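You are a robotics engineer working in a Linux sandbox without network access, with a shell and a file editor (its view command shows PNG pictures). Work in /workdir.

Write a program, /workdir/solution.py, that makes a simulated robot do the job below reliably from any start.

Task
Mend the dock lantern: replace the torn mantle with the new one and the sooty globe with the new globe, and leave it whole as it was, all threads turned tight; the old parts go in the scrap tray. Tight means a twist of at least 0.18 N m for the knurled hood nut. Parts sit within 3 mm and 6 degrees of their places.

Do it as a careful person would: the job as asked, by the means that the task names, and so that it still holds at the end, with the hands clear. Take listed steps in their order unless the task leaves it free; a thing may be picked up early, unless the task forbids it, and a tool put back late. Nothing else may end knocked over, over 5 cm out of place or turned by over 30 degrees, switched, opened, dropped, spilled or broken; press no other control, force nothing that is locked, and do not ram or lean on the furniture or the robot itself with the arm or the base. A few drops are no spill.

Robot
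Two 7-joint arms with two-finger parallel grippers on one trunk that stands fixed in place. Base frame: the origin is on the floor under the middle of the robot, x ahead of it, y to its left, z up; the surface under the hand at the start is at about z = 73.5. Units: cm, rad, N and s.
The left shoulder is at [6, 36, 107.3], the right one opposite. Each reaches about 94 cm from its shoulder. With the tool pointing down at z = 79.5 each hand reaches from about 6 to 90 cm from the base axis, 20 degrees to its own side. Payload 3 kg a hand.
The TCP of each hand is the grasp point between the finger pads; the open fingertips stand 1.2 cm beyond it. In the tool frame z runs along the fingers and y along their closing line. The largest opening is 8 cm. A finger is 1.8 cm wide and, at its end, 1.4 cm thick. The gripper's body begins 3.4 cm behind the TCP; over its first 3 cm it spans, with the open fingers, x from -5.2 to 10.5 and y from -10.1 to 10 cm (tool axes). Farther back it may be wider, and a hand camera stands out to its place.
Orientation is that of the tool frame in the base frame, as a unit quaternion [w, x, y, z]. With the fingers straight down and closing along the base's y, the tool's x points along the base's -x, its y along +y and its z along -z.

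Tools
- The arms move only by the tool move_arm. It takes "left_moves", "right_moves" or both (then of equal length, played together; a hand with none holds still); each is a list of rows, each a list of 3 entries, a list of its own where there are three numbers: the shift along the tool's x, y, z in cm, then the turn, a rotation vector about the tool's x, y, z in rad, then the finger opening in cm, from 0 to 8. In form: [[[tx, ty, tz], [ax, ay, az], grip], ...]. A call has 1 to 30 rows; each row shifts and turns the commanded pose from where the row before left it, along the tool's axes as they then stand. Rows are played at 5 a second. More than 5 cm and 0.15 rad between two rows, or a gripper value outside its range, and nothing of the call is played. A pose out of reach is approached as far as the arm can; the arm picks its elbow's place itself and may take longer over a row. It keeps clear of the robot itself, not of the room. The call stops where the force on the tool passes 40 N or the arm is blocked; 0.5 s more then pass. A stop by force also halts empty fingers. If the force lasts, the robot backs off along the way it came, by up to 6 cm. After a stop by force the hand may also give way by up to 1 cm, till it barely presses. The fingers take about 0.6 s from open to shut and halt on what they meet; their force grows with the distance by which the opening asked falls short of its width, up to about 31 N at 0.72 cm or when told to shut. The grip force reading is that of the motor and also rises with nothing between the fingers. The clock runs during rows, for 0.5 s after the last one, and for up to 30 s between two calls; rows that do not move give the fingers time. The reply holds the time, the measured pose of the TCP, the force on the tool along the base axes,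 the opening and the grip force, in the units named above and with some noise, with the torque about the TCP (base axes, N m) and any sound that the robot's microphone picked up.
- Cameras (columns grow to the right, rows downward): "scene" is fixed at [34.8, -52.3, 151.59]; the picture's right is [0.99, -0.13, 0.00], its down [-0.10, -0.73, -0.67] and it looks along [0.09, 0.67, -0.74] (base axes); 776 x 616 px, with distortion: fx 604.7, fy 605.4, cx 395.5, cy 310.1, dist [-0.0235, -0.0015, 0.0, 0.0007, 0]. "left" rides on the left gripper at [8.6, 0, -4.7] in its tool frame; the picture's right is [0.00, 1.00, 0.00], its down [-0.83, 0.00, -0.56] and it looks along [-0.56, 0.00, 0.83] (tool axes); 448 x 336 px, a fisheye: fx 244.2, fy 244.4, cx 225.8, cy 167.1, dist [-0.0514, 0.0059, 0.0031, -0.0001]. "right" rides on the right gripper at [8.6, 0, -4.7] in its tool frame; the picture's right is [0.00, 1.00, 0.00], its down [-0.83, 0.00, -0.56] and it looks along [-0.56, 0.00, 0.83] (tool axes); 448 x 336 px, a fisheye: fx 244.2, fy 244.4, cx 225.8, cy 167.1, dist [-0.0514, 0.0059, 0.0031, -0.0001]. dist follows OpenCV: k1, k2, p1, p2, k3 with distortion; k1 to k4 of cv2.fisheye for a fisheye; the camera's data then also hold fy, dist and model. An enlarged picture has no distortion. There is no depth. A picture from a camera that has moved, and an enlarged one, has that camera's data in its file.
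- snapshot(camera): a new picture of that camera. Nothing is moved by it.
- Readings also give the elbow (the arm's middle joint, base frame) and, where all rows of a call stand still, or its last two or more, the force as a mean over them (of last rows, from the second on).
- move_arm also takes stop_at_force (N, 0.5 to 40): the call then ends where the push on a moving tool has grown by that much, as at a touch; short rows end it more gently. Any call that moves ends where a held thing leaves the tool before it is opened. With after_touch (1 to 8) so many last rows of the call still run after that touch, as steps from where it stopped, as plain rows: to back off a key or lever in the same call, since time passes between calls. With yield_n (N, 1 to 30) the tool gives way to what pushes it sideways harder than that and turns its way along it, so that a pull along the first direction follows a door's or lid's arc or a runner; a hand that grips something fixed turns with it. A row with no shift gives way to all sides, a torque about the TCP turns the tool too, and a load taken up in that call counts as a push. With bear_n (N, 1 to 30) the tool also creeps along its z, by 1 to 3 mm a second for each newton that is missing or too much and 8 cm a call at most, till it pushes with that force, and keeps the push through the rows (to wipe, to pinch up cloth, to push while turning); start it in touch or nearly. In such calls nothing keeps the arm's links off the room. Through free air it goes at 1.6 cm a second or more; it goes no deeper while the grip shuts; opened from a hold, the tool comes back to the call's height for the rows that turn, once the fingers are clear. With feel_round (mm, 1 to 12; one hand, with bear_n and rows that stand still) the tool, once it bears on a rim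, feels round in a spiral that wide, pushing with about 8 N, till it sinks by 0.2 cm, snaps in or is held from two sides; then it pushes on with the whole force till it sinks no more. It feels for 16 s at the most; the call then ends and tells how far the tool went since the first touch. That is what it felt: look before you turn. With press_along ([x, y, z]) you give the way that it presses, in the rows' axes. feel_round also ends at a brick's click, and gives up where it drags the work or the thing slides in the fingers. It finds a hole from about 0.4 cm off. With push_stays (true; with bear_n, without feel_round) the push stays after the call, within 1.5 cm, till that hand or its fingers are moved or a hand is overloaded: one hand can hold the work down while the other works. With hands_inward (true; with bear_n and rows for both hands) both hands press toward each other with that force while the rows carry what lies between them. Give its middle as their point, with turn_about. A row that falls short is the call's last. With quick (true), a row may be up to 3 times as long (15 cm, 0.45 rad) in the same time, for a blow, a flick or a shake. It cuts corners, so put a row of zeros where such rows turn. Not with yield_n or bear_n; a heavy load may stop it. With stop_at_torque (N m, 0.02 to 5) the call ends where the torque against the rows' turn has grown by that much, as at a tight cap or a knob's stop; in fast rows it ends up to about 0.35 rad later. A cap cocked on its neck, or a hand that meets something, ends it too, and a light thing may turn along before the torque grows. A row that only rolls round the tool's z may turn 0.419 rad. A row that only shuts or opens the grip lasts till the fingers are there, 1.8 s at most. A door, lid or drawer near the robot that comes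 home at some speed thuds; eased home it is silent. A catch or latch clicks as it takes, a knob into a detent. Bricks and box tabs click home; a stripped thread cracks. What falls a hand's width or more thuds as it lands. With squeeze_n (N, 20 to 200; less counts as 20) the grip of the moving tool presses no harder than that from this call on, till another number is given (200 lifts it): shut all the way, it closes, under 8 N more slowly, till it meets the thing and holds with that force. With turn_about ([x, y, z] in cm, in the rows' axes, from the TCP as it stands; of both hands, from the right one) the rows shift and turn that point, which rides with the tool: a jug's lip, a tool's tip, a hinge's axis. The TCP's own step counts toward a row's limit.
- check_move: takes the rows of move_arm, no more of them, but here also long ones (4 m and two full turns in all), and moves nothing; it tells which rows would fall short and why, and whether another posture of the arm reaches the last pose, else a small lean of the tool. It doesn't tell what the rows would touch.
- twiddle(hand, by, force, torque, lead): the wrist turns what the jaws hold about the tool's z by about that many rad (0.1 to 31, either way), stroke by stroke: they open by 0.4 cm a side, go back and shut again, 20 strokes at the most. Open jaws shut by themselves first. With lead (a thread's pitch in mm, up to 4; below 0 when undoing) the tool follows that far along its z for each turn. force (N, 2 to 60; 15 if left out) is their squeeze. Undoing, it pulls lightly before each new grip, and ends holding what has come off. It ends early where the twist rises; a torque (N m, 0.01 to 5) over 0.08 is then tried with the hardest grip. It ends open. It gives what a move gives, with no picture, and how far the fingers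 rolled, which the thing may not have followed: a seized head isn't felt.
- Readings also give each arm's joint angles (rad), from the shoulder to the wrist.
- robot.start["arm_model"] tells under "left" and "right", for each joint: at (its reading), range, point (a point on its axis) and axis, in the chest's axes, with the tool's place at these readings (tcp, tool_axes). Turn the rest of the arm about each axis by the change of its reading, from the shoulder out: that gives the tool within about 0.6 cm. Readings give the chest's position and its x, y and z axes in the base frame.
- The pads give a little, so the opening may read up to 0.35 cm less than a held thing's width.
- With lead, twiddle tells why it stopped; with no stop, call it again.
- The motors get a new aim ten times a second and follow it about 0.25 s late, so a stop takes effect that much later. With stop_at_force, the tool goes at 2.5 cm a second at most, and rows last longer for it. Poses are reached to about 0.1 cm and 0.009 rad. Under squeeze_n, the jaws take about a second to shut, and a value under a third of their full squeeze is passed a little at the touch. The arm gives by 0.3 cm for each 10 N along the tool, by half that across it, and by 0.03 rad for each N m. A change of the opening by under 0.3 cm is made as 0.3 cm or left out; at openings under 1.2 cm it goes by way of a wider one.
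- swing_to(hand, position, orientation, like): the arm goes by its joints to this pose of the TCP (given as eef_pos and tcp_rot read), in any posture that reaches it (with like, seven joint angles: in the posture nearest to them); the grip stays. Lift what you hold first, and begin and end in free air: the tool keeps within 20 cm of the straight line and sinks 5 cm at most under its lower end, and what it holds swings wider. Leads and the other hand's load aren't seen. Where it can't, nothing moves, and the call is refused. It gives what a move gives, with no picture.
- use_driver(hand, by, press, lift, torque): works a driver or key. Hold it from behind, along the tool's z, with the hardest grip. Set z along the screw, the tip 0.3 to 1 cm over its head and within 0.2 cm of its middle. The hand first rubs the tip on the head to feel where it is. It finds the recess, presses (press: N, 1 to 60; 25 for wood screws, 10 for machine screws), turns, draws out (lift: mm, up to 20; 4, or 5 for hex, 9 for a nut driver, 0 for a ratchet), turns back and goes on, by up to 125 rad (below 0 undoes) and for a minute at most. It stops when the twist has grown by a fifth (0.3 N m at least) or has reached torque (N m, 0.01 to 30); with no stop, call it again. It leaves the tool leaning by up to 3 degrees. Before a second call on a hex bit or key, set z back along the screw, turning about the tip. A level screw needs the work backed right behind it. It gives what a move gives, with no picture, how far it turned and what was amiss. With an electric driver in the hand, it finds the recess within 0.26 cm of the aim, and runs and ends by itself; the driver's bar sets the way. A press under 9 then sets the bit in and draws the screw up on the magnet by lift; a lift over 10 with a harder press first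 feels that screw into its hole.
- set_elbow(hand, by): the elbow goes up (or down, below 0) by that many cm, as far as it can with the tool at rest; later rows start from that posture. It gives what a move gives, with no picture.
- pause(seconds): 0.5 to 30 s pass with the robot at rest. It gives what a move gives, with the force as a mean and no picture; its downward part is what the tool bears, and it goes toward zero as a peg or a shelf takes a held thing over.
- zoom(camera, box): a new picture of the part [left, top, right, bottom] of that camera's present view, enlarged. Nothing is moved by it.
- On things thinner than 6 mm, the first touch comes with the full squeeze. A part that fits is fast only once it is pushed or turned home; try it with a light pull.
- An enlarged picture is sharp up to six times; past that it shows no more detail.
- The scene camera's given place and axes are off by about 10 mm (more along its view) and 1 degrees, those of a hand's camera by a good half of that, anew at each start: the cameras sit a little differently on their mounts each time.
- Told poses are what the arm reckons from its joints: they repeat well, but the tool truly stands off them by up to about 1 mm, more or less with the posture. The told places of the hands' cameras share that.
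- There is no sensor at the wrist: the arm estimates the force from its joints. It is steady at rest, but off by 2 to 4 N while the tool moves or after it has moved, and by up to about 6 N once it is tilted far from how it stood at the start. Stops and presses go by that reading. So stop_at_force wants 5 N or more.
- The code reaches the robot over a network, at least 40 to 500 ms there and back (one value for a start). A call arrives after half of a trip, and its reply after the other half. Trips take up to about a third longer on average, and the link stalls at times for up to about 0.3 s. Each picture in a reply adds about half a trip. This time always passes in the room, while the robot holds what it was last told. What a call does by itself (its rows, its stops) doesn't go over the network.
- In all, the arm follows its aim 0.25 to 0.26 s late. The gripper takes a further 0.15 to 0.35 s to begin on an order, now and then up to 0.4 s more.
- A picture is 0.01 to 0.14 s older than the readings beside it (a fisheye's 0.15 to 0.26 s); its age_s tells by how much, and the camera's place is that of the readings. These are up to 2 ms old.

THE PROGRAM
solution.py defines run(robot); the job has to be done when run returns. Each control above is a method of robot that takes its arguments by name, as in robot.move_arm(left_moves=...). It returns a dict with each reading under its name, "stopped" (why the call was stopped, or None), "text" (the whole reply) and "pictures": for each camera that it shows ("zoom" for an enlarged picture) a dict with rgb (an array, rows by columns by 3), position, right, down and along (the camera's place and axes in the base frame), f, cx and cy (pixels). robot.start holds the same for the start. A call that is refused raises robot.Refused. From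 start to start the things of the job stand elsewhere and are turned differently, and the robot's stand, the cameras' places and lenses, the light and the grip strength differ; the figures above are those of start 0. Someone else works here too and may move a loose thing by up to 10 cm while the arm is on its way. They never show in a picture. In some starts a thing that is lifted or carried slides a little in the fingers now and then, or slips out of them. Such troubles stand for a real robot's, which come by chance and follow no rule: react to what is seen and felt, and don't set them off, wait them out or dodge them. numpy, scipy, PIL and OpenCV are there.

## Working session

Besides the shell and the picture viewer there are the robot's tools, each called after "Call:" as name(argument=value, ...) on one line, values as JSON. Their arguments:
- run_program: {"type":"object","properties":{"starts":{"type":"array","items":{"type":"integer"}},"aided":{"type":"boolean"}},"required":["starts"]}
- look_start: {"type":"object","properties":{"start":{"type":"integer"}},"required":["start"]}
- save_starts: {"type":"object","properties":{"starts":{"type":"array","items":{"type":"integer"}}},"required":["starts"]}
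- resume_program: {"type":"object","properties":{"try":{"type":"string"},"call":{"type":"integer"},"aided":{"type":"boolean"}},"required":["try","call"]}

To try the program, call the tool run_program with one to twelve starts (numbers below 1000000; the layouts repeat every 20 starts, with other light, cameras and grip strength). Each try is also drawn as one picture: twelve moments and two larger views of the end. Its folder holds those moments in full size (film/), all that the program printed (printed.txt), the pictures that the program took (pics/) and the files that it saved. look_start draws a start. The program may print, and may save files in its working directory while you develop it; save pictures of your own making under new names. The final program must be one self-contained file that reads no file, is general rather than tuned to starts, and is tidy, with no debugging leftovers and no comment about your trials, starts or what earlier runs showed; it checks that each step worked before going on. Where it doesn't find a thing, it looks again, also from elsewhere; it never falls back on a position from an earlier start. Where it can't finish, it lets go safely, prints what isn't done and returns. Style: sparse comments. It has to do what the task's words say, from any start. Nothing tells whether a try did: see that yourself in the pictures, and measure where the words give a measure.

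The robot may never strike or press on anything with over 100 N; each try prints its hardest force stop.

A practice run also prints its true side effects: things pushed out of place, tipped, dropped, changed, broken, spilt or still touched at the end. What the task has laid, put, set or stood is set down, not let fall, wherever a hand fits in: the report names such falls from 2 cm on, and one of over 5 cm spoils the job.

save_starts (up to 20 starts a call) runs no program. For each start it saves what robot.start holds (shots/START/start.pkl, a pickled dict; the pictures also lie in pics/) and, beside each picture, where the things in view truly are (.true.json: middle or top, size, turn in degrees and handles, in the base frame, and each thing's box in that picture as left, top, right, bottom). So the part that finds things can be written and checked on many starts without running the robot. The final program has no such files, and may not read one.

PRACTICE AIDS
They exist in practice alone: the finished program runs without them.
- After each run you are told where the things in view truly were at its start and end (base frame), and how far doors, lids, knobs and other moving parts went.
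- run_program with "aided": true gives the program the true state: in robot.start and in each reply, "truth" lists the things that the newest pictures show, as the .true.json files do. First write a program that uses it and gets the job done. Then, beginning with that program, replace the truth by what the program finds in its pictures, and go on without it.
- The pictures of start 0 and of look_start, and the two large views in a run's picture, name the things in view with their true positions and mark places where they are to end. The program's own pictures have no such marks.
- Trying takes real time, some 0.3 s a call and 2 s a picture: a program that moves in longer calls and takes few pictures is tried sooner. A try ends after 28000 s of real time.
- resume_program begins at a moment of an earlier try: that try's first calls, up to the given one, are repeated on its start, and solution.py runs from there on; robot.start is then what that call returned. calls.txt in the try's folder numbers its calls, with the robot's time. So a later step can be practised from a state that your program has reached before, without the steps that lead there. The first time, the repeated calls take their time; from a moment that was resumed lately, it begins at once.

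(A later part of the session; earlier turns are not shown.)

```bash
cd /workdir && sed -n 1,420p src/z_job.py
```

```text
# ---- the job ----

class Job:
    def __init__(self, robot):
        state = dict(robot.start)
        self.robot = robot
        self.right, self.left = Arm(robot, "right", state), Arm(robot, "left", state)
        self.nut = Part("hood nut", NUT, "busy", 21.1, 1.3, (0, 0, 1.6), (0,), (2.7, 4.2), (0, 90, 180))
        self.hood = Part("hood", HOOD, "red", 16.9, 1.5, (0, 0, 3.5), (0,), (4.7, 6.4), (0, 180))
        self.head = Part("burner head", HEAD, "busy", 15.7, 6.7, (0, 0, 2.25), (40, 46), (3.0, 3.7), (0, 58, 90, 180))
        self.old_mantle, self.new_mantle = mantle("torn mantle", "grey"), mantle("new mantle", "white")
        self.old_globe, self.new_globe = globe("sooty globe"), globe("new globe")
        self.stack = [self.old_mantle, self.old_globe, self.head, self.hood, self.nut]
        self.parts = self.stack + [self.new_mantle, self.new_globe]
        self.cap = Turned(*HOOD.lifted(self.hood.seat), *NUT.lifted(self.nut.seat))
        self.lantern = Thing("lantern", BODY)
        self.tray, self.board = Thing("scrap tray", TRAY, "grey"), Thing("spares board", BOARD, "grey")
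        self.leaflet = Thing("leaflet", LEAFLET, "grey")
        self.things = [self.lantern, self.tray, self.board, self.leaflet] + self.parts
        self.depth, self.tight = THREAD, False  # of the nut on its thread

    # the room as known

    def known(self, *but):
        return [t for t in self.things if t.pose is not None and t.hold is None and t not in but]

    def cloud(self, *but):
        return cKDTree(np.vstack([np.zeros((1, 3))] + [t.points() for t in self.known(*but)]))

    def set_lantern(self, T):
        self.lantern.pose = T
        for part in self.stack:
            part.pose = raised(T, part.seat)

    def floor(self, place):
        for thing, half, top in ((self.tray, (10, 7.5), TRAY_FLOOR), (self.board, (10, 6), BOARD_TOP)):
            if thing.pose is not None and np.all(np.abs(apply(inverse(thing.pose), place)[:2]) < half):
                return TABLE + top
        return TABLE

    def on_lantern(self, part):
        return apart(part.pose, self.lantern.pose) < 5 and part.pose[2, 3] > TABLE + 8

    def off_lantern(self, part):
        return not self.on_lantern(part)

    def in_tray(self, part):
        return (part.pose is not None and self.floor(part.middle) == TABLE + TRAY_FLOOR
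                and part.points()[:, 2].min() < TABLE + 1.3)

    def seated(self, part):
        return part in self.stack

    def rank(self, arm, options, cloud, grip, load=(), ways=((0, 5), (0, 11)), bonus=0.0):
        """Index and score of the tool poses that will do, those with most room for the joints and the hand first.
        The hand also has to fit at each of the `ways` from there."""
        targets = np.array(options)
        q, room = arm.postures(targets)
        gap = arm.clearance(targets, q, cloud, grip, load, landing=True)
        for way in ways:
            others = np.array([backed(T, *way) for T in options])
            q, more = arm.solve(others, q, 12)
            room = np.minimum(room, more)
            gap = np.minimum(gap, arm.clearance(others, q, cloud, 8, landing=True))
        ease = np.minimum(1, [room / 0.6, gap / 3])
        score = ease.min(0) + 0.3 * ease.sum(0) - 0.05 * np.abs(q - arm.joints).max(1) - 0.2 * abs(q[:, 2]) + bonus
        for T in arm.missed:
            score -= 0.5 * ((norm(targets[:, :2, 3] - T[:2, 3], axis=1) < 6) & (targets[:, :3, 1] @ T[:3, 1] > 0.75))
        return [(i, score[i]) for i in np.argsort(-score) if room[i] > 0.1 and gap[i] > 0.15]

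    def go_and_watch(self, arm, point, distance, leans=(30,)):
        cloud = self.cloud()
        for more in (0, 8, 16):
            options = [arm.watching(point, distance + more, aim(h, lean)) for h in range(0, 360, 20) for lean in leans]
            ranks = self.rank(arm, options, cloud, 8, ways=((0, -2.5), (0, 5)))
            if ranks:
                arm.travel(options[ranks[0][0]], cloud)
                return
        raise Trouble(f"the {arm.side} hand can't get over {np.round(point)}")

    def withdraw(self, arm):
        arm.travel(pose((42, 46 * arm.sign, TABLE + 42), aim(180)), self.cloud())

    # finding things

    def survey(self):
        """Finds the lantern and the furniture of the job from high up."""
        sides = {self.leaflet: (38, 3, 0), self.tray: (8, -28, 0), self.board: (10, 27, 0)}
        for x, y in ((40, 20), (55, 15), (33, 35), (55, 35)):
            for arm in (self.left, self.right):
                arm.travel(pose((x, y * arm.sign + 6, TABLE + 45), aim(180, 8)), self.cloud())
            views = [self.right.look(), self.left.look()]
            if self.lantern.pose is None:
                T, good = best_of(f for v in views for f in sight(v, self.cap, [pose((48, 0, TABLE))], 40, "red"))
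                if good < 0.5:
                    continue
                self.set_lantern(pose([*T[:2, 3], TABLE]))
            for thing, side in sides.items():
                if thing.pose is None:
                    for view in views:
                        for other in self.known():
                            view.ignore(other.shape, other.pose)
                    guesses = thing.guesses(self.lantern.pose[:3, 3] + side)
                    T, good = best_of(f for v in views for f in sight(v, thing.shape, guesses, 24, thing.mark))
                    if good > 0.68:
                        thing.pose = raised(T, TABLE - T[2, 3])
            if all(thing.pose is not None for thing in sides):
                return
        if self.tray.pose is None:
            raise Trouble("the lantern or the scrap tray was not found")

    def calibrate(self, arm):
        """Measures how the hand's camera sits, and where the lantern is, from five views of the hood."""
        for _ in range(3):
            foot, views = self.lantern.pose[:3, 3], []
            bearing = arm.bearing(foot)
            for turn, lean, height in ((225, 0, 37), (330, 0, 30), (115, 0, 30), (90, 48, 38), (90, 48, 29)):
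                arm.travel(pose(foot + height * UP, aim(bearing - arm.sign * turn, lean)), self.cloud())
                if not views:
                    T, good = best_of(sight(arm.look(), self.cap, [self.lantern.pose], 14, "red"))
                    if good > 0.5:
                        foot = np.r_[T[:2, 3], TABLE]
                        self.set_lantern(pose(foot))
                views.append(arm.look(foot + 19.5 * UP, 16))
            T, good = line_up(arm, views, self.cap, pose(foot))
            if good > 0.55:
                self.set_lantern(T)
                return
            arm.mount = arm.told_mount
        raise Trouble(f"the {arm.side} camera could not be lined up on the lantern")

    def hiders(self, but=None):
        """The outlines of all that is not glass on the lantern."""
        return BODY.outlines + [o for p in self.stack if p is not but and p.shape is not GLOBE
                                for o in p.shape.lifted(p.seat)]

    def measure_lantern(self, arm, held=None):
        """Measures the lantern's place anew from where the hand is, in the end by its rod."""
        shape = Turned(*BODY.outlines, *[o for p in self.stack for o in p.shape.lifted(p.seat)])
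        for size, reach in ((15, 1.2), (None, 13)):
            view = arm.look(apply(self.lantern.pose, 17 * UP), size) if size else arm.look()
            if held and held.shape is not GLOBE:
                view.ignore(held.shape, view.tool @ held.hold)
            guesses = [self.lantern.pose] + search(view, shape, [self.lantern.pose], reach, 0.25, 2)
            T, good = best_of(fit([view], shape, T, [1, 1, 0, 0, 0, 0], 0.2) for T in guesses)
            if good > 0.4:
                if self.nut not in self.stack:
                    rod = Turned(*ROD.outlines, among=self.hiders())
                    by_rod, good = fit([view], rod, T, [0.2, 0.2, 0, 0, 0, 0], 0.1)
                    T = by_rod if good > 0.5 else T
                moved = apart(T, self.lantern.pose)
                self.set_lantern(T)
                if moved > 1.5:
                    raise Trouble("the lantern has been moved")
                return
        raise Trouble("the lantern is not seen where it was")

    def measure_tray(self, arm, part):
        for shift in ((0, 0), (-8, 0), (6, -8)):
            self.go_and_watch(arm, self.tray.middle + [*shift, 0], 40)
            view = arm.look()
            if part.hold is not None:
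                view.ignore(part.shape, view.tool @ part.hold)
            T, good = best_of(sight(view, TRAY, self.tray.guesses(self.tray.middle), 14, self.tray.mark))
            if good > 0.65:
                T = raised(T, TABLE - T[2, 3])
                for other in self.parts:
                    if other is not part and apart(T, self.tray.pose) > 2 and self.in_tray(other):
                        other.pose = shifted(other.pose, T[:3, 3] - self.tray.pose[:3, 3])
                self.tray.pose = T
                return
        raise Trouble("the scrap tray is not seen where it was")

    def inspect(self, arm, part, guess):
        """A close look at a loose part near a guessed pose; gives its pose, or None if it isn't there."""
        middle = apply(guess, part.shape.middle)
        view = arm.look(middle, part.span)
        T, good = part.recognise(view, guess, self.floor(middle))
        if good < 0.55 or quality(view, part.shape, T, all_round=True) < 0.28:
            return None
        part.last_seen = apply(T, part.shape.middle)
        return T

    def find(self, arm, part, place):
        """Looks for a loose part round a place, then farther off, and checks each likely spot from close by."""
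        part.pose, tried = None, []
        for shift in ((0, 0), (0, 16), (0, -16), (14, 0), (-10, 0), (8, 30), (8, -30)):
            centre = np.array([place[0] + shift[0], place[1] + shift[1], TABLE + 2])
            try:
                self.go_and_watch(arm, centre, 40)
            except Trouble:
                continue
            view = arm.look(centre, 50)
            for thing in self.known(self.tray, self.board):
                view.ignore(thing.shape, thing.pose)
            for T, good in sight(view, part.shape, part.guesses(centre), 22, part.mark, 1.0)[:4]:
                middle = apply(T, part.shape.middle)
                if good > 0.4 and all(norm(middle - other) > 1.5 for other in tried):
                    tried.append(middle)
                    try:
                        self.go_and_watch(arm, middle, 17 + 2 * part.shape.radius, leans=(15, 50))
                    except Trouble:
                        continue
                    part.pose = self.inspect(arm, part, T)
                    if part.pose is not None:
                        return
        raise Trouble(f"the {part.name} was not found")

    def look_on_rod(self, arm, part, least):
        """Looks for a part on the rod. Sets its pose, and counts it to the lantern where it sits in its place."""
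        shape = Turned(*part.shape.lifted(part.seat), among=self.hiders(part))
        middle = apply(self.lantern.pose, shape.middle)
        view = arm.look(middle, part.span + 2)
        fits = [fit([view], shape, raised(self.lantern.pose, rise), [0.3, 0.3, 0.3, 0.03, 0.03, 0], 0.2)
                for rise in (0, 0.6, part.entry)]
        T, good = best_of(fits + [(fits[0][0], fits[0][1] + 0.05)])
        off = apply(T, shape.middle) - middle
        self.stack = [p for p in self.stack if p is not part]
        part.pose = T @ pose(part.seat * UP) if good > least else None
        if good > least and norm(off[:2]) < 0.3 and abs(off[2]) < (0.25 if part is self.nut else 0.4) and tilt(T) < 5:
            self.stack.append(part)
            self.set_lantern(self.lantern.pose)

    def locate(self, arm, part):
        """Finds a part that got away: on the rod or on the table."""
        if norm(part.last_seen[:2] - self.lantern.pose[:2, 3]) < 5:
            self.go_and_watch(arm, apply(self.lantern.pose, (part.seat + 2) * UP), 21, leans=(0,))
            self.look_on_rod(arm, part, 0.6)
        if part.pose is None:
            self.find(arm, part, part.last_seen)

    # taking parts

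    def plan_grasp(self, arm, part):
        """The tool pose that takes a part best, or None, and its score."""
        cloud = self.cloud(part, *([self.lantern, *self.stack] if self.on_lantern(part) else []))
        options, bonus = part.grasps(self.floor(part.middle))
        ranks = self.rank(arm, options, cloud, part.opening + 0.4, bonus=bonus) if options else []
        return (options[ranks[0][0]], ranks[0][1]) if ranks else (None, -np.inf)

    def taker(self, arm, part):
        """The arm that is to take a part: the other one if only that gets at it."""
        for hand in (arm, self.left if arm is self.right else self.right):
            if part in self.stack or self.plan_grasp(hand, part)[0] is not None:
                return hand
        return arm

    def over(self, part, grasp):
        """The tool pose over a grasp from which the hand looks and comes down."""
        clear = self.lantern.pose[2, 3] + ROD_TOP + 3.5 - grasp[2, 3] if self.on_lantern(part) else 0
        return raised(grasp, max(clear, 6))

    def follow_part(self, arm, part, grasp, within):
        """Looks at the part anew and gives the grasp that goes with its pose, unless that has changed much."""
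        before = part.pose
        if part in self.stack:
            self.measure_lantern(arm)
        else:
            part.pose = self.inspect(arm, part, before)
        if part.pose is not None:
            swing = along(before[:3, :3].T @ part.pose[:3, 2])
            part.pose = pose(part.pose[:3, 3], before[:3, :3] @ swing)
            if norm(part.middle - apply(before, part.shape.middle)) < within and norm(rotvec(swing)) < 0.2:
                return part.pose @ inverse(before) @ grasp
        raise Trouble(f"the {part.name} is not where it was")

    def close_on(self, arm, part):
        grasp, _ = self.plan_grasp(arm, part)
        if grasp is None:
            raise Trouble(f"there is no room to take the {part.name}")
        arm.grip = 8
        arm.travel(self.over(part, grasp), self.cloud())
        grasp = self.follow_part(arm, part, grasp, 1.5)
        way = 2.5 * (part.pose[:3, 2] if tilt(part.pose) < UPSET else UP)
        arm.grip = part.opening
        arm.go(raised(shifted(grasp, way), arm.tool[2, 3] - grasp[2, 3] - way[2]))
        if arm.line(shifted(grasp, way), 1.0, stop_at_force=9):
            raise Trouble(f"the hand met something over the {part.name}")
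        if part not in self.stack:
            grasp = self.follow_part(arm, part, grasp, 0.8)
        arm.settle(shifted(grasp, way), 0.05)
        arm.line(grasp, 0.5, stop_at_force=8)
        if norm(arm.tool[:3, 3] - grasp[:3, 3]) > 0.45:
            raise Trouble(f"the fingers met something at the {part.name}")
        if not arm.state["stopped"]:
            arm.settle(grasp, 0.04)
        self.grip(arm, part)

    def grip(self, arm, part):
        arm.set_grip(0, squeeze_n=part.squeeze)
        if not self.between_fingers(arm, part):
            raise Trouble(f"the fingers missed the {part.name}")

    @staticmethod
    def between_fingers(arm, part):
        return max(0.15, min(part.width, part.shape.height) - 0.5) < arm.width < part.width + 0.5

    def take(self, arm, part):
        """Takes a part and lifts it clear of where it was."""
        if part is self.nut and self.depth:
            self.unscrew(arm, part)
        else:
            self.close_on(arm, part)
        part.hold = part.held(arm.tool)
        arm.load = apply(part.hold, part.shape.surface())
        rise = self.lantern.pose[2, 3] + ROD_TOP + 1.5 - part.pose[2, 3] if self.on_lantern(part) else 5
        self.stack = [p for p in self.stack if p is not part]
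        if arm.line(raised(arm.tool, rise), 0.5, stop_at_force=10) and self.between_fingers(arm, part):
            raise Trouble(f"the {part.name} did not come up freely")
        self.check_hold(arm, part)

    def check_hold(self, arm, part):
        """Makes sure that the part is still held, and measures how it sits in the fingers."""
        if not self.between_fingers(arm, part):
            raise Trouble(f"the {part.name} slipped out")
        view = arm.look(apply(arm.tool @ part.hold, part.shape.middle), part.span)
        slack = [0.15, 0.15, 0.15, 0.005, 0.015, 0]
        fits = [fit([view], part.shape, view.tool @ part.hold, slack, 0.12)]
        for drop, angle in grid((0, 0.4, 0.8), (0, -0.2, 0.2)):
            swung = raised(view.tool @ pose(R=spin([0, angle, 0])) @ part.hold, -drop)
            T, good = fit([view], part.shape, swung, np.multiply(slack, [1, 1, 1.5, 1, 4 if angle else 1, 0]), 0.25)
            fits.append((T, good - (0.12 if angle else 0.05)))
        T, good = best_of(fits)
        if good > 0.35:
            part.hold = inverse(view.tool) @ T
            arm.load = apply(part.hold, part.shape.surface())

    def let_go(self, arm, part):
        part.pose = arm.tool @ part.hold
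        part.last_seen, part.hold, arm.load = part.middle, None, np.zeros((0, 3))
        arm.set_grip(part.opening, squeeze_n=200)

    # putting parts

    def releases(self, arm, part, places, cloud, slants=None, **ways):
        """Poses for the held part at the places, as upright as it can be, those that suit the arm best first."""
        bearings = np.radians(range(0, 360, 10 if len(places) < 3 else 20))
        for slant in slants or part.stances(part.hold):
            options = [part.resting(place, place[2], slant, bearing) for place in places for bearing in bearings]
            bonus = -0.3 * (np.arange(len(options)) // len(bearings)) / len(places)
            tools = [T @ inverse(part.hold) for T in options]
            ranks = self.rank(arm, tools, cloud, part.opening, arm.load, bonus=bonus, **ways)
            if ranks:
                return [options[i] for i, _ in ranks]
        raise Trouble(f"there is no room to put the {part.name}")

    def free_spots(self, arm, part):
        """Places on the bare table, between the things that stand on it, the roomiest and nearest first."""
        standing, foot = self.known(part, *self.stack), self.lantern.pose[:2, 3]
        marks = np.vstack([t.points()[:, :2] for t in standing if t in (self.tray, self.board, self.leaflet)]
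                          + [foot, foot + [20, 0]]).astype(np.float32)
        hull = cv2.convexHull(marks)
        spots = grid(*np.linspace(marks.min(0), marks.max(0), 45).T)
        inside = np.array([cv2.pointPolygonTest(hull, (float(x), float(y)), True) for x, y in spots])
        room = cKDTree(np.vstack([t.points()[:, :2] for t in standing])).query(spots)[0] - part.shape.radius
        off = spots - foot
        worth = np.minimum(room, 8) - 0.12 * norm(off, axis=1) - 0.4 * np.maximum(0, -arm.sign * off[:, 1])
        chosen = []
        for i in np.argsort(-worth):
            spot = np.r_[spots[i], TABLE]
            if (len(chosen) < 14 and inside[i] > 0.5 * part.shape.radius and room[i] > 1.5
                    and self.floor(spot) == TABLE and all(norm(spot - other) > 4.5 for other in chosen)):
                chosen.append(spot)
        if not chosen:
            raise Trouble(f"there is no free place for the {part.name}")
        return chosen

    def lower(self, arm, part, goal):
        """Sets the held part down at a pose and looks at where it stands."""
        arm.travel(raised(goal, 3) @ inverse(part.hold), self.cloud())
        self.check_hold(arm, part)
        tool = goal @ inverse(part.hold)
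        arm.go(raised(tool, 1.8))
        touched = arm.line(raised(tool, -1.2), 0.25, stop_at_force=5)
        if not touched or arm.tool[2, 3] > tool[2, 3] + 1.0 or not self.between_fingers(arm, part):
            raise Trouble(f"the {part.name} did not touch down where it should")
        self.let_go(arm, part)
        arm.go(raised(arm.tool, 6), 1.5)
        arm.set_grip(8)
        part.pose = self.inspect(arm, part, part.pose)

    def park(self, arm, part, taker=None):
        """Sets the held part on a free spot where it can be taken well afterwards."""
        taker, later, tried = taker or arm, copy(part), []
        for goal in self.releases(arm, part, self.free_spots(taker, part), self.cloud()):
            later.pose = part.settled(goal)
            if all(norm((later.pose - part.settled(other))[:3, 2:]) > 0.5 for other, _ in tried):
                tried.append((goal, self.plan_grasp(taker, later)[1] - 0.01 * len(tried)))
                if tried[-1][1] > 0.7 or len(tried) == 30:
                    break
        self.lower(arm, part, best_of(tried)[0])

    def scrap(self, arm, part):
        self.measure_tray(arm, part)
        ends = apply(self.tray.pose, [(x, 0, TRAY_FLOOR) for x in (-4.3, 4.3)])
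        for other in self.parts:
            if other is not part and self.in_tray(other):
                ends = [max(ends, key=lambda end: norm(end - other.middle))]
        self.lower(arm, part, self.releases(arm, part, ends, self.cloud())[0])
        self.measure_tray(arm, part)

    def thread_on(self, arm, part, R=None):
        """Lowers the held part, with axes R, over the rod as far as it goes."""
        clear = ROD_TOP + 2.5 - part.seat
        if R is None:
            seat, cloud = apply(self.lantern.pose, part.seat * UP), self.cloud(self.lantern, *self.stack)
            ways = ((0, 5), (0, clear + 1), (6.5, clear))
            R = self.releases(arm, part, [seat], cloud, [0], ways=ways)[0][:3, :3]

        def tool_at(rise):
            return pose(self.lantern.pose[:3, 3] + (part.seat + rise) * UP, R) @ inverse(part.hold)

        def left():
            return arm.tool[2, 3] - tool_at(0)[2, 3]

        arm.travel(backed(tool_at(clear), 6.5, 0), self.cloud())
        self.check_hold(arm, part)
        if not part.held_well():
```

```bash
cd /workdir && sed -n 420,640p src/z_job.py; cat dev.py dev2.py; cat tmp/ed.py; cat tmp/x4.py
```

```text
        if not part.held_well():
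            raise Trouble(f"the {part.name} has swung in the fingers")
        self.measure_lantern(arm, part)
        arm.go(tool_at(clear))
        arm.settle(tool_at(clear), 0.06)
        if not arm.line(tool_at(part.entry + 0.5), 0.5, stop_at_force=7):
            arm.settle(tool_at(part.entry + 0.5), 0.025)
        down = arm.tool[:3, :3].T @ -UP
        wriggle = [[STILL, (turn * down).tolist(), 0] for turn in (0, 0, 0.1, 0.1, -0.1, -0.1, -0.1, -0.1, 0.1, 0.1)]
        feel = dict(bear_n=5, feel_round=3)
        for rows, how in ((None, None), (wriggle, dict(bear_n=8)), (arm.still(5), feel), (arm.still(5), feel)):
            if rows:
                arm.play(rows, press_along=down.tolist(), **how)
            arm.line(raised(arm.tool, -left() - 0.6), 0.3, stop_at_force=6)
            if not self.between_fingers(arm, part):
                raise Trouble(f"the {part.name} slipped out")
            if left() < (THREAD + 0.25 if part is self.nut else 0.8 if rows else 0.35):
                return
        raise Trouble(f"the {part.name} did not go down the rod")

    def leave_seated(self, arm, part):
        """Lets go, backs off and checks in a picture that the part sits in its place."""
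        self.let_go(arm, part)
        arm.go(self.over(part, arm.tool), 1.5)
        arm.set_grip(8)
        if part is self.nut:
            self.measure_lantern(arm)
        self.look_on_rod(arm, part, 0.35)
        if part not in self.stack:
            raise Trouble(f"the {part.name} does not sit in its place")

    def fit_on(self, arm, part):
        self.thread_on(arm, part)
        self.leave_seated(arm, part)

    # the nut

    def wound_up(self, arm, way):
        """The tool pose that grips the seated nut, with the wrist rolled to where a stroke begins."""
        heading = arm.bearing(self.lantern.pose[:3, 3]) - arm.sign * 225 + way * 120
        return pose(apply(self.lantern.pose, self.nut.seat * UP + self.nut.spot), aim(heading))

    @staticmethod
    def twist(arm, step, **stop):
        """Rolls the gripped nut by ten steps while bearing on it; gives the turn made and whether it met the torque."""
        before = arm.tool
        arm.play(arm.still(3), bear_n=PRESS)
        why = arm.play([[STILL, [0, 0, step], 0]] * 10, bear_n=PRESS, **stop)["stopped"]
        turn = np.sign(step) * rotvec(before[:3, :3].T @ arm.tool[:3, :3])[2]
        return (turn + 1) % (2 * np.pi) - 1, "torque" in (why or "")

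    @staticmethod
    def roll_back(arm, back, to):
        """Opens the fingers round the nut and rolls them back for the next stroke."""
        count, arm.grip = int(abs(back) / ROLL) + 1, 3.8
        arm.play(arm.still() + [[[0, 0, -0.4], STILL, arm.grip]] + [[STILL, [0, 0, back / count], arm.grip]] * count)
        arm.settle(to, 0.07)

    def unscrew(self, arm, nut):
        arm.grip = 8
        arm.travel(raised(self.wound_up(arm, -1), 6.5), self.cloud())
        self.measure_lantern(arm)
        start, self.depth = raised(self.wound_up(arm, -1), THREAD), min(self.depth, THREAD)
        arm.grip = nut.opening
        arm.go(raised(start, 2.5))
        if arm.line(raised(start, -self.depth), 0.5, stop_at_force=8):
            raise Trouble("the hand met something over the nut")
        arm.settle(raised(start, -self.depth))
        while self.depth > 0.2:
            self.grip(arm, nut)
            turn, _ = self.twist(arm, -ROLL)
            self.depth -= max(turn, 1) * LEAD
            self.roll_back(arm, turn, raised(start, -self.depth))
        arm.play([[STILL, [0, 0, -ROLL], arm.grip]] * 3)
        for _ in range(5):
            reply = arm.call("twiddle", hand=arm.side, by=-15, force=25, lead=-20 * np.pi * LEAD)
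            if "come off" in (reply["stopped"] or ""):
                self.depth, nut.pose = 0, pose(arm.tool[:3, 3] - nut.spot)
                self.stack = [p for p in self.stack if p is not nut]
                self.grip(arm, nut)
                return
        raise Trouble("the nut does not come off")

    def screw_on(self, arm, nut):
        across = self.wound_up(arm, 1)[:3, :3] @ nut.hold[:3, 0]
        self.thread_on(arm, nut, spin(np.arctan2(across[1], across[0]) * UP))
        start, met, firm = self.wound_up(arm, 1), False, 0
        while True:
            turn, met = self.twist(arm, 0.1 if met else ROLL, stop_at_torque=TIGHT)
            firm = firm + 1 if met and turn < 0.15 else 0
            if firm and self.depth > 0.85 * THREAD:
                turn += self.twist(arm, 0.05)[0]
            self.depth += max(turn, 0.3) * LEAD
            if firm == 3 or self.depth > 1.5 * THREAD:
                break
            self.roll_back(arm, -turn, raised(start, max(0, THREAD - self.depth)))
            self.grip(arm, nut)
        self.tight = firm == 3 and self.depth > 0.85 * THREAD
        self.leave_seated(arm, nut)

    # the whole

    def recover(self, arm, part):
        """After a step that failed: takes stock of the part and gets the hand into free air."""
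        def rise():
            return arm.line(raised(arm.tool, max(0, TABLE + 33 - arm.tool[2, 3])), 0.5, stop_at_force=10)

        arm.missed.append(arm.tool)
        if part.hold is not None:
            if self.between_fingers(arm, part) and not rise():
                return
            self.let_go(arm, part)
            part.pose = None
        elif arm.width < 7:
            arm.set_grip(min(8, max(part.opening, arm.width + 0.6 * (arm.grip == 0))), squeeze_n=200)
        rise()

    def move(self, arm, part, put, done):
        """Takes a part and puts it somewhere, till it is seen to be there. A part that lay, or that would not go
        on, is first stood on the table and taken anew."""
        anew, hand = False, arm
        for _ in range(14):
            try:
                if part.hold is None:
                    if part.pose is None:
                        self.locate(hand, part)
                    taker = arm if done(part) else self.taker(arm, part)
                    if taker is not hand:
                        self.withdraw(hand)
                        hand = taker
                    if done(part):
                        return
                    self.take(hand, part)
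                    anew = done == self.seated and not (tilt(part.pose) < UPSET and part.held_well())
                if anew or hand is not arm:
                    self.park(hand, part, arm)
                else:
                    put(arm, part)
            except Trouble as trouble:
                print(f"Trying again, as {trouble}.")
                self.recover(hand, part)
                anew = anew or done == self.seated
        raise Trouble(f"the {part.name} could not be moved")

    def prepare(self):
        self.survey()
        self.withdraw(self.right)
        self.calibrate(self.left)
        place = self.lantern.pose[:3, 3] + [10, 27, 0] if self.board.pose is None else self.board.middle
        for part in (self.new_globe, self.new_mantle):
            self.find(self.left, part, place)
        self.withdraw(self.left)
        self.calibrate(self.right)

    def finish(self):
        self.withdraw(self.right)
        if not self.tight:
            raise Trouble("the nut did not take the full twist")

    def give_up(self):
        """Sets down what is held and clears the hands away, as far as that can be done."""
        for arm in (self.right, self.left):
            try:
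                for part in self.parts:
                    if part.hold is not None and len(arm.load):
                        self.park(arm, part)
                self.withdraw(arm)
            except (Trouble, self.robot.Refused) as trouble:
                print(f"The {arm.side} hand stays where it is, as {trouble}.")

    def steps(self):
        right, left = self.right, self.left
        off, away, on = (self.park, self.off_lantern), (self.scrap, self.in_tray), (self.fit_on, self.seated)
        return [("finding the things", self.prepare),
                ("taking the nut off", self.move, right, self.nut, *off),
                ("taking the hood off", self.move, right, self.hood, *off),
                ("taking the burner head off", self.move, right, self.head, *off),
                ("scrapping the sooty globe", self.move, right, self.old_globe, *away),
                ("scrapping the torn mantle", self.move, right, self.old_mantle, *away),
                ("clearing the right hand away", self.withdraw, right),
                ("fitting the new mantle", self.move, left, self.new_mantle, *on),
                ("fitting the new globe", self.move, left, self.new_globe, *on),
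                ("clearing the left hand away", self.withdraw, left),
                ("putting the burner head back", self.move, right, self.head, *on),
                ("putting the hood back", self.move, right, self.hood, *on),
                ("screwing the nut on", self.move, right, self.nut, self.screw_on, self.seated),
                ("making sure that the nut is tight", self.finish)]

    def work(self, steps):
        for i, (_, step, *arguments) in enumerate(steps):
            try:
                self.right.missed, self.left.missed = [], []
                step(*arguments)
            except (Trouble, self.robot.Refused) as trouble:
                print(f"Stopped, as {trouble}. Not done: {'; '.join(name for name, *_ in steps[i:])}.")
                self.give_up()
                return
        print("The lantern is mended.")


def run(robot):
    job = Job(robot)
    job.work(job.steps())


# ---- DEV ----
import pickle as _pk, time as _time
from PIL import Image as _Im
np.set_printoptions(precision=2, suppress=True, linewidth=200)
TRUTH = {}
_look, _call, _count = Arm.look, Arm.call, [0, 0]
def _call2(self, control, **a):
    r = _call(self, control, **a)
    _count[1] += 1
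    for t in r.get('truth') or []: TRUTH[t['name']] = t
    return r
def _look2(self, point=None, size=None):
    v = _look(self, point, size)
    v.n = _count[0]; _count[0] += 1
    _pk.dump(dict(picture=v.picture, tool=v.tool, width=self.width, side=self.side, mount=self.mount, told=self.told_mount, truth=dict(TRUTH), point=point, size=size, clock=self.state['clock'], call=_count[1]), open('v%03d.pkl' % v.n, 'wb'))
    return v
Arm.look, Arm.call = _look2, _call2

NAMES={'hood nut':'knurled hood nut','hood':'lantern hood','spares board':'lantern spares board','leaflet':'lantern leaflet','lantern':'dock lantern'}
JOB=[None]
def _err(t,T=None):
    T=t.pose if T is None else T
    tr=TRUTH.get(NAMES.get(t.name,t.name))
    if T is None: return 'None'
    m=apply(T,t.shape.middle) if isinstance(t.shape,Turned) else T[:3,3]
    s='%s tilt %.1f'%(m,tilt(T))
    if tr: s+=' ERR %s (true tilt %s)'%(m-tr['centre'],tr.get('tilt'))
    return s
_LOG=open('log.txt','w'); _print=print
def log(*a): _print('%6.1f #%d v%d'%(JOB[0].right.state['clock'],_count[1],_count[0]-1),*a,flush=True,file=_LOG)
def print(*a,**k):
    log('!!',*a); _print('%.0f'%JOB[0].right.state['clock'],*[str(x)[:200] for x in a],flush=True)
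def _wrap(cls,name,after=None,before=None):
    f=getattr(cls,name); static=isinstance(cls.__dict__[name],staticmethod)
    def g(self,*a,**k):
        if cls is Job: JOB[0]=self
        b=before(self,*a,**k) if before else None
        r=f(*a,**k) if static else f(self,*a,**k)
        if after: after(self,r,b,*a,**k)
        return r
    g.__name__=name
    setattr(cls,name,g)
_fit=fit; Q=[]
def fit(*a,**k):
    r=_fit(*a,**k); Q.append(r[1]); return r
def _q():
    s='q%.2f'%max(Q or [0]); Q.clear(); return s
def _clr(*a,**k): Q.clear()
def _hd(T): return 'hd %.0f lean %.0f'%(np.degrees(np.arctan2(T[1,0],T[0,0])),180-tilt(T))
def _st(s):
    st=dict(s.robot.start); st['pictures']={k:{a:b for a,b in p.items() if a!='rgb'} for k,p in st['pictures'].items()}
    _pk.dump(st,open('start.pkl','wb'))
_wrap(Job,'survey',lambda s,r,b:[log(t.name,_err(t)) for t in s.things[:4]],_st)
_wrap(Job,'calibrate',lambda s,r,b,a:log('calib',a.side,a.mount[:3,3]-a.told_mount[:3,3],_err(s.lantern),_q()),_clr)
_wrap(Job,'measure_lantern',lambda s,r,b,a,h=None:log('  lantern moved',s.lantern.pose[:3,3]-b[:3,3],np.array(Q[-4:]),_q()),lambda s,*a:(Q.clear(),s.lantern.pose)[1])
_wrap(Job,'measure_tray',lambda s,r,b,*a:log('  tray',_err(s.tray),_q()),_clr)
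_wrap(Job,'inspect',lambda s,r,b,a,p,g:log('  inspect',p.name,'None' if r is None else _err(p,r),_q()),_clr)
_wrap(Job,'find',None,lambda s,a,p,pl:log(' find',p.name,np.array(pl)))
_wrap(Job,'close_on',lambda s,r,b,a,p:log(' closed',p.name,a.width,a.state[a.side+'_finger_force'],_hd(a.tool),a.joints))
def _ch(s,r,b,a,p):
    D=inverse(b)@p.hold
    log('  hold',p.name,'w',a.width,'d',apply(D,p.shape.middle)-p.shape.middle,np.degrees(rotvec(D[:3,:3])),_q(),_err(p,a.tool@p.hold).split('tilt',1)[1])
_wrap(Job,'check_hold',_ch,lambda s,a,p:(Q.clear(),p.hold)[1])
_wrap(Job,'let_go',lambda s,r,b,a,p:log(' let go',p.name,_err(p),_hd(a.tool),a.joints))
_wrap(Job,'look_on_rod',lambda s,r,b,a,p,l:log(' on rod',p.name,p in s.stack,_err(p),np.array(Q),_q()),_clr)
def _tw(s,r,b,a,step,**k):
    x=''
    if TRUTH and (step>0 or 0):
        a.call('snapshot',camera=a.side) if r[1] or step<0.2 else 0
        n,l=TRUTH['knurled hood nut'],TRUTH['dock lantern']; x=(n['centre'],(n['yaw']-l['yaw'])%360,l['yaw']) if r[1] or step<0.2 else ''
    log('   twist %.2f'%step,'%.2f'%r[0],r[1],a.tool[:3,3],a.state[a.side+'_contact_force'],a.state[a.side+'_torque'],a.state[a.side+'_finger_force'],x)
_wrap(Job,'twist',_tw)
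def _mv(s,a,p,put,done):
    log('MOVE',p.name,put.__name__)
    step=[i for i,x in enumerate(s.steps()) if len(x)>4 and x[3] is p and x[4]==put][0]
    _pk.dump(dict(step=step,poses={t.name:(t.pose,getattr(t,'last_seen',None)) for t in s.things},stack=[p.name for p in s.stack],arms={a.side:(a.mount,a.told_mount) for a in (s.left,s.right)}),open('state%03d.pkl'%_count[1],'wb'))
_wrap(Job,'move',None,_mv)
def _cl(s,r,b,c,**k):
    for l in r['text'].split('\n'):
        if 'sound' in l or 'hear' in l or 'microphone' in l: log('   SOUND',l)
    if c in('twiddle','swing_to') or k.get('press_along') or (r['stopped'] and not k.get('stop_at_force') and not k.get('stop_at_torque')): log('   ',c,'feel' if k.get('feel_round') else 'wriggle' if k.get('press_along') else '',s.tool[:3,3],r.get('fingers rolled',''),r['stopped'])
    elif r['stopped'] and not k.get('stop_at_torque'): log('    touch',s.tool[:3,3],r[s.side+'_contact_force'],r['stopped'][28:70])
_wrap(Arm,'call',_cl)
_wrap(Job,'work',None,lambda s,st:0)
def sub(f,a,b,n=1):
    s=open(f).read(); assert s.count(a)>=1,(f,a); assert n==0 or s.count(a)==n,(f,a,s.count(a)); open(f,'w').write(s.replace(a,b))
def cut(f,a,b,new):
    s=open(f).read(); i=s.index(a); j=s.index(b,i); open(f,'w').write(s[:i]+new+s[j:])
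A,B,C,Y,Z=['/workdir/src/'+x+'.py' for x in('a_geom','b_see','c_arm','y_things','z_job')]

_chk=Job.check_hold; PLAN={}; RNG=[None]
def _chk2(s,arm,part):
    key=(part.name,CUR[0])
    if PLAN.get(key) and PLAN[key][0]>0: PLAN[key][0]-=1
    elif key in PLAN:
        how=PLAN.pop(key)[1]; log('STAGED DROP',part.name,how); r=RNG[0]
        if how=='tumble':
            opts=[]
            while len(opts)<12:
                a=r.uniform(-1.7,1.0); d=r.uniform(10,17); lean=r.choice([60,-30]) if part is s.nut else -30 if part is s.head else 0
                opts=[pose(s.lantern.pose[:3,3]+[d*np.cos(a),d*np.sin(a),r.uniform(8,12)],aim(hd,lean)) for hd in range(0,360,20)]
                rk=s.rank(arm,opts,s.cloud(),4,arm.load)
                if not rk: opts=[]
            arm.travel(opts[rk[0][0]],s.cloud())
        arm.set_grip(part.opening,squeeze_n=200); arm.play(arm.still(3))
        if how=='tumble': arm.go(raised(arm.tool,2))
        arm.set_grip(0)
    return _chk(s,arm,part)
Job.check_hold=_chk2
CUR=[None]; _mv0=Job.move
def _mv1(s,a,p,put,done): CUR[0]=put.__name__; return _mv0(s,a,p,put,done)
Job.move=_mv1
_run=run
def run(robot):
    r=RNG[0]=np.random.default_rng(int(abs(robot.start['right_eef_pos'][0])*100+abs(robot.start['left_eef_pos'][1])*7))
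    PLAN['burner head','fit_on']=[0,'tumble']; PLAN['hood nut','screw_on']=[0,'tumble']
    C=[('hood','park',0),('hood','fit_on',0),('torn mantle','scrap',0),('torn mantle','scrap',1),('sooty globe','scrap',0),('sooty globe','scrap',1),('new mantle','fit_on',0),('new globe','fit_on',0),('burner head','park',0)]
    for i in r.choice(len(C),3,replace=False): PLAN[C[i][:2]]=[C[i][2],'plain']
    _run(robot)
```

```bash
cd /workdir && for f in tmp/el.py tmp/w1.py tmp/w3.py tmp/dv.py tmp/ar.py tmp/sim.py tmp/lg.py; do echo "#### $f"; cat $f; done
```

```text
#### tmp/el.py
exec(open('/workdir/tmp/ar.py').read())
import re
for run in sys.argv[1:]:
    j=job_of(run); out=[]
    for l in open(f'runs/{run}/log.txt'):
        m=re.search(r'(closed|let go) ([a-z ]+?) [\[\d].*\[([-\d. ]+)\]$',l.strip())
        if not m: continue
        a=j.left if 'new' in m[2] else j.right; q=np.array(m[3].split(),float)
        p=a.forward(q[None])[2][0]; s,e,w=p[1],p[3],p[5]; ax=unit(w-s); r=(e-s)-ax*((e-s)@ax); top=unit(UP-ax*ax[2])
        out.append('%.0f/%.1f'%(np.degrees(np.arctan2(np.cross(top,r)@ax,top@r)),norm(r)*top[2]-r[2]))
    print(run,' '.join(out))
#### tmp/w1.py
exec(open('/workdir/tmp/ar.py').read())
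import re
def weakest(view, shape, T):
    _, at, normals = view.outline(shape, T)
    found = view.sample(view.directions(0.03 * view.scale(apply(T, shape.middle))), at)
    angle = np.arctan2(normals[:, 1], normals[:, 0])
    weights = np.cos(angle - np.arange(6)[:, None] * np.pi / 6) ** 8
    each=found[:,0]*np.cos(2*angle)+found[:,1]*np.sin(2*angle)
    return (weights@each/(weights@found[:,2]+1e-6)).min()
def one(run):
    j=job_of(run); out=[]
    for l in open(f'/workdir/runs/{run}/log.txt'):
        m=re.match(r' *[\d.]+ #\d+ v(\d+) +inspect ([a-z ]+) (\[|None)',l)
        if not m: continue
        v=load(run,int(m[1]),{}); p=[p for p in j.parts if p.name==m[2]][0]; pt=v.d['point']
        t=re.search(r'tilt ([\d.]+) ERR',l)
        fl=TABLE+(0.9 if 'new' in p.name else 0)
        g=pose(pt-p.shape.middle)
        T,q=p.recognise(v,g,fl)
        if T is None: continue
        tr=v.d['truth'].get({'hood nut':'knurled hood nut','hood':'lantern hood'}.get(p.name,p.name))
        e=norm(apply(T,p.shape.middle)-tr['centre']) if tr else -1
        out.append((weakest(v,p.shape,T),q,e,tilt(T),p.name,run,m[1]))
    return out
if __name__=='__main__':
    from multiprocessing import Pool
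    runs=[r.split('/')[-1] for r in sorted(glob.glob('/workdir/runs/01[78]_*'))]
    with Pool(2) as P: R=sum(P.map(one,runs),[])
    R.sort(); print(len(R))
    for r in R[:24]: print('w %.2f q %.2f err %.1f tilt %.0f %s %s %s'%r)
#### tmp/w3.py
exec(open('/workdir/tmp/ar.py').read())
import re
NM={'hood nut':'knurled hood nut','hood':'lantern hood'}
def cases(run,maxn=7):
    out=[]; sts=sorted(glob.glob(f'/workdir/runs/{run}/state*.pkl'),key=lambda f:int(f.split('state')[1][:-4]))
    fs=[(int(m[1]),m[2]) for l in open(f'/workdir/runs/{run}/log.txt') for m in [re.match(r' *[\d.]+ #\d+ v(-?\d+) +find ([a-z ]+) \[',l)] if m]
    for f in sorted(glob.glob(f'/workdir/runs/{run}/v*.pkl')):
        d=pickle.load(open(f,'rb')); n=int(f[-7:-4])
        if d['size']!=50: continue
        name=[x for k,x in fs if k<n][-1]
        if 'new' in name and n<20: continue
        st=[s for s in sts if int(s.split('state')[1][:-4])<=d['call']]
        out.append((run,n,name,st[-1]))
    return out[:maxn]
def one(c):
    run,n,name,st=c; j=job_of(run); S=pickle.load(open(st,'rb')); v=load(run,n,{})
    for t in j.things: t.pose=S['poses'][t.name][0]
    p=[p for p in j.parts if p.name==name][0]; p.pose=None
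    for t in j.known(j.tray,j.board): v.ignore(t.shape,t.pose)
    tr=v.d['truth'].get(NM.get(name,name)); t0=time.time()
    r=sight(v,p.shape,p.guesses(v.d['point']),22,p.mark,1.0)
    return '%s %d %s tilt %s off %.0f: '%(run,n,name,tr['tilt'],norm(tr['centre']-v.d['point']))+' '.join('[e%.1f t%d q%.2f w%.2f]'%(norm(apply(T,p.shape.middle)-tr['centre']),tilt(T),q,quality(v,p.shape,T,True)) for T,q in r[:4])+' %.0fs'%(time.time()-t0)
if __name__=='__main__':
    from multiprocessing import Pool
    C=sum([cases(r) for r in sys.argv[1:]],[])
    with Pool(2) as P:
        for x in P.imap(one,C): print(x)
#### tmp/dv.py
import sys,pickle,time; sys.path.insert(0,'/workdir')
import glob
for f in sorted(glob.glob('/workdir/src/[a-y]_*.py')): exec(compile(open(f).read(),f,'exec'))
np.set_printoptions(precision=2,suppress=True,linewidth=200)
from PIL import Image
MT=pose((8.6,0,-4.74),np.array([[0,1,0],[-.827,0,-.5622],[-.5622,0,.827]]).T)
class FA:
    def __init__(s): s.mount=MT.copy()
def oldview(f,arm):
    d=pickle.load(open(f,'rb')); Rc=np.c_[d['right'],d['down'],d['along']]
    return View(d,pose(d['tool'][0],Rc@MT[:3,:3].T),d['width'],arm)
def draw(v,items,sc=1.5,text=''):
    im=v.picture['rgb'].copy(); im[v.usable<.5]=(im[v.usable<.5]*[1,.6,1]).astype(np.uint8)
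    im=cv2.resize(im,None,fx=sc,fy=sc,interpolation=cv2.INTER_CUBIC)
    for k,(sh,T) in enumerate(items):
        _,at,_=v.outline(sh,T)
        for u in at:
            if np.all(np.abs(u)<5000): cv2.circle(im,tuple(np.round(((u+.5)*sc-.5)*16).astype(int).tolist()),16,[(0,255,0),(0,255,255),(255,0,255),(0,80,255),(255,255,0)][k%5],-1,cv2.LINE_AA,4)
    cv2.putText(im,text,(4,14),0,.5,(0,255,255),1)
    return im
def mont(ims,cols,out='/workdir/tmp/m.png'):
    w=max(i.shape[1] for i in ims); h=max(i.shape[0] for i in ims); W=np.zeros((h*((len(ims)+cols-1)//cols),w*cols,3),np.uint8)
    for k,i in enumerate(ims): W[h*(k//cols):h*(k//cols)+i.shape[0],w*(k%cols):w*(k%cols)+i.shape[1]]=i
    Image.fromarray(W).save(out)
def load(run,n,arms={}):
    d=pickle.load(open(f'/workdir/runs/{run}/v{n:03d}.pkl','rb'))
    a=arms.setdefault((run,d['side']),FA())
    if not hasattr(a,'told'): a.told=d['told']; a.mount=d['mount']
    v=View(d['picture'],d['tool'],d['width'],a); v.d=d; return v
def dm(a): D=inverse(a.told)@a.mount; return np.r_[a.mount[:3,3]-a.told[:3,3],np.degrees(rotvec(D[:3,:3]))]
#### tmp/ar.py
exec(open('/workdir/tmp/dv.py').read())
exec(compile(open('/workdir/src/z_job.py').read(),'z','exec'))
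class FR:
    class Refused(Exception): pass
    def __init__(s,st): s.start=st
def job_of(run):
    f=f'/workdir/runs/{run}/start.pkl' if isinstance(run,str) else f'/workdir/shots/{run}/start.pkl'
    return Job(FR(pickle.load(open(f,'rb'))))
#### tmp/sim.py
exec(open('/workdir/tmp/ar.py').read())
TR=pickle.load(open('/workdir/tmp/truth.pkl','rb'))
LOG=[]
def setq(a,q):
    p,R,_,_=a.forward(q[None]); x,y,z,w=Rotation.from_matrix(R[0]).as_quat()
    a.state[a.side+'_eef_pos']=p[0]; a.state[a.side+'_tcp_rot']=[w,x,y,z]; a.state[a.side+'_joint angles']=q
def ik(a,T,q):
    low,high=a.limits
    for i in range(8):
        p,R,piv,ax=a.forward(q[None]); e=np.r_[(T[:3,3]-p[0])/40,rotvec(T[:3,:3]@R[0].T)]
        J=np.c_[np.cross(ax[0],p[0]-piv[0])/40,ax[0]].T; U=J.T@np.linalg.inv(J@J.T+1e-4*np.eye(6))
        ease=(np.maximum(0,.3-(q-low))-np.maximum(0,.3-(high-q)))*(i<4); ease[0]-=.03*q[0]*(i<2); ease[2]-=.03*q[2]*(i<2)
        st=U@(e-J@ease)+ease; q=np.clip(q+st/max(1,abs(st).max()/.3),low,high)
        if norm(e)<2e-4 and i>=2: break
    return q
def call(a,c,**k):
    r=dict(stopped=None); j=a.job
    if c=='move_arm':
        T,q=a.tool,a.joints; Ts,qs=[],[]
        for s,t,g in k[a.side+'_moves']:
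            if norm(s)>5 or (norm(t)>.15 and (norm(t[:2])>1e-6 or norm(t)>.419)): raise Exception('row too long %s %s'%(s,t))
            T=T@pose(s,spin(t)); q=ik(a,T,q); a.state[a.side+'_width']=g if g else j.now.width; Ts.append(T); qs.append(q)
        setq(a,q)
        if norm(a.tool-T)>.3: LOG.append('SHORT %.1f %s q %s'%(norm(a.tool-T),j.now.name,q))
        but=[j.now]+([j.lantern,*j.stack] if apart(a.tool,j.lantern.pose)<5 else [])
        g=a.clearance(np.array(Ts),np.array(qs),j.cloud(*but),a.width if a.width>3 or a.grip else a.width,a.load,landing=True).min()
        if g<-1.0: LOG.append('GAP %.1f %s at %s'%(g,j.now.name,a.tool[:3,3]))
        if k.get('stop_at_torque'):
            j.turned+=sum(t[2] for s,t,g in k[a.side+'_moves'])
    elif c=='swing_to':
        w,x,y,z=k['orientation']; setq(a,ik(a,pose(k['position'],Rotation.from_quat([x,y,z,w]).as_matrix()),np.array(k['like']))); LOG.append('swing '+j.now.name)
    elif c=='twiddle': r['stopped']='come off'
    a.state.update(r); return r
Arm.call=call
_line=Arm.line
def line(a,T,step=3.5,**o):
    f=o.get('stop_at_force')
    if f in(5,6): _line(a,raised(T,1.2 if f==5 else .6),3.5); return True
    return _line(a,T,3.5)
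Arm.line=line
Arm.look=lambda *a,**k:None
Job.measure_lantern=lambda *a:None
Job.check_hold=lambda *a:None
def mt(s,arm,part): s.go_and_watch(arm,s.tray.middle,40)
Job.measure_tray=mt
def insp(s,arm,part,g):
    if s.on_lantern(part) or tilt(g)<1 or part.hold is None and not getattr(part,'fresh',0): return g
    part.fresh=0; m=apply(g,part.shape.middle); rest=min([x for x in part.slants if x!=10],key=lambda x:abs(x-tilt(g)))
    LOG.append('set %s at %.0f'%(part.name,tilt(g)))
    return part.resting(m,s.floor(m),rest,np.arctan2(g[1,2],g[0,2]))
Job.inspect=insp
_lg=Job.let_go
def lg(s,arm,part): _lg(s,arm,part); part.fresh=1
Job.let_go=lg
def lor(s,arm,part,l): s.stack.append(part); s.set_lantern(s.lantern.pose)
Job.look_on_rod=lor
def so(s,arm,nut):
    across=s.wound_up(arm,1)[:3,:3]@nut.hold[:3,0]
    s.thread_on(arm,nut,spin(np.arctan2(across[1],across[0])*UP)); s.twist(arm,ROLL); s.roll_back(arm,-4.18,s.wound_up(arm,1)); s.tight=True; s.leave_seated(arm,nut)
Job.screw_on=so
_mv=Job.move
def mv(s,arm,part,*a): s.now=part; return _mv(s,arm,part,*a)
Job.move=mv
def print(*a): LOG.append('!! '+str(a[0])[:70])
LEAF={0:(81.4,17.6,-84),1:(94.7,12.3,-87),3:(88.2,22.9,-85),7:(74.1,-4.7,-79),12:(89.3,18.4,-85)}
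def world(n,rng):
    j=job_of(n); t=TR[n]; j.now=j.nut; j.turned=0; j.depth=.25
    for a in(j.left,j.right): a.job=j
    P=lambda x,y,yaw:pose((x,y,TABLE),spin(np.radians(yaw)*UP))
    L=t['dock lantern']['centre']; j.set_lantern(P(L[0],L[1],0))
    j.tray.pose=P(*t['dock scrap']['top'][:2],t['dock scrap']['yaw'])
    b=t.get('lantern spares board'); g=t['new globe']; m=t['new mantle']
    j.board.pose=P(*b['centre'][:2],b['yaw']) if b else P(*(np.add(g['centre'],m['centre'])/2)[:2],-90)
    lf=t.get('lantern leaflet')
    j.leaflet.pose=P(*LEAF[n]) if n in LEAF else P(*lf['centre'][:2],lf['yaw']) if lf else P(L[0]+38,L[1]+6,-85)
    for p,d in((j.new_globe,g),(j.new_mantle,m)):
        R=spin(rng.uniform(0,6.3)*UP)@spin([0,np.radians(d['tilt']),0]); p.pose=pose(d['centre']-R@p.shape.middle,R)
    return j
def drop(j,part,near,rng,reach):
    for _ in range(200):
        a=rng.uniform(0,6.3); pl=np.r_[near[:2]+rng.uniform(2,reach)*np.array([np.cos(a),np.sin(a)]),TABLE]
        sl=rng.choice([s for s in part.slants if s!=10 and not(part is j.hood and s)])
        part.pose=part.resting(pl,j.floor(pl),sl,rng.uniform(0,6.3))
        if pl[0]>j.lantern.pose[0,3]-8 and j.cloud(part,j.board).query(part.points())[0].min()>.8 and apart(part.pose,j.lantern.pose)>7: break
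    j.stack=[p for p in j.stack if p is not part]
    LOG.append('DROP %s %d at %s'%(part.name,sl,pl[:2]))
def one(a):
    n,seed=a; rng=np.random.default_rng(seed*100+n); j=world(n,rng); LOG.clear(); t0=time.time()
    def prep():
        j.withdraw(j.right)
        for arm in(j.left,j.right):
            foot=j.lantern.pose[:3,3]; bearing=arm.bearing(foot)
            for turn,lean,height in ((225,0,37),(330,0,30),(115,0,30),(90,48,38),(90,48,29)):
                arm.travel(pose(foot+height*UP,aim(bearing-arm.sign*turn,lean)),j.cloud())
            if arm is j.left:
                for p in(j.new_globe,j.new_mantle):
                    j.go_and_watch(arm,j.board.middle,40); j.go_and_watch(arm,p.middle,17+2*p.shape.radius,leans=(15,50))
                j.withdraw(arm)
    steps=j.steps(); steps[0]=('prep',prep)
    if seed:
        for i in rng.choice([4,5,7,8,10,12,12,10],2):
            nm,f,arm,part,*r=steps[i]
            if f.__name__!='mv': continue
            def g(arm,part,*r): drop(j,part,part.pose[:3,3],rng,16); j.now=part; j.go_and_watch(arm,part.middle,20,leans=(15,50)); j.move(arm,part,*r)
            steps[i]=(nm,g,arm,part,*r)
    j.work(steps)
    out=[]
    for l in LOG:
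        if not out or out[-1][:40]!=l[:40]: out.append(l)
    return '%d/%d %.0fs: '%(n,seed,time.time()-t0)+' | '.join(out).replace('!! The lantern is mended.','OK').replace('Trying again, as ','')
if __name__=='__main__':
    from multiprocessing import Pool
    L=[tuple(map(int,x.split('/'))) for x in sys.argv[1:]] if '/' in sys.argv[1] else [(n,int(s)) for s in sys.argv[1:] for n in range(20)]
    with Pool(2) as p:
        for x in p.imap(one,L): sys.stdout.write(x[:900]+'\n'); sys.stdout.flush()
#### tmp/lg.py
"""summary of anomalies in run logs"""
import sys,re,glob,numpy as np
for d in sorted(sum([glob.glob('/workdir/runs/'+a+'*') for a in sys.argv[1:]],[])):
    print('==',d.split('/')[-1]); 
    for l in open(d+'/log.txt'):
        V=[np.array(x.split(),float) for x in re.findall(r'\[([-\d. e+]+)\]',l)]
        q=re.search(r'q([\d.]+)',l); q=float(q[1]) if q else 1
        e=re.search(r'ERR \[([-\d. e+]+)\]',l); e=np.array(e[1].split(),float) if e else np.zeros(3)
        show='!!' in l and 'mended' not in l or re.search('STAGED|SOUND|swing|wriggle|feel|blocked|left the',l)
        if ' hold ' in l and (np.abs(V[0]).max()>.15 or np.abs(V[1]).max()>2.5 or q<.6): show=1
        if 'lantern moved' in l and (np.abs(V[0]).max()>.2 or q<.55): show=1
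        if 'on rod' in l and ('False' in l or q<.55 or np.abs(e).max()>.25): show=1
        if 'inspect' in l and (q<.66 or np.abs(e).max()>.35): show=1
        if 'calib' in l and q<.7: show=1
        if show: print(l.rstrip()[:170])
```

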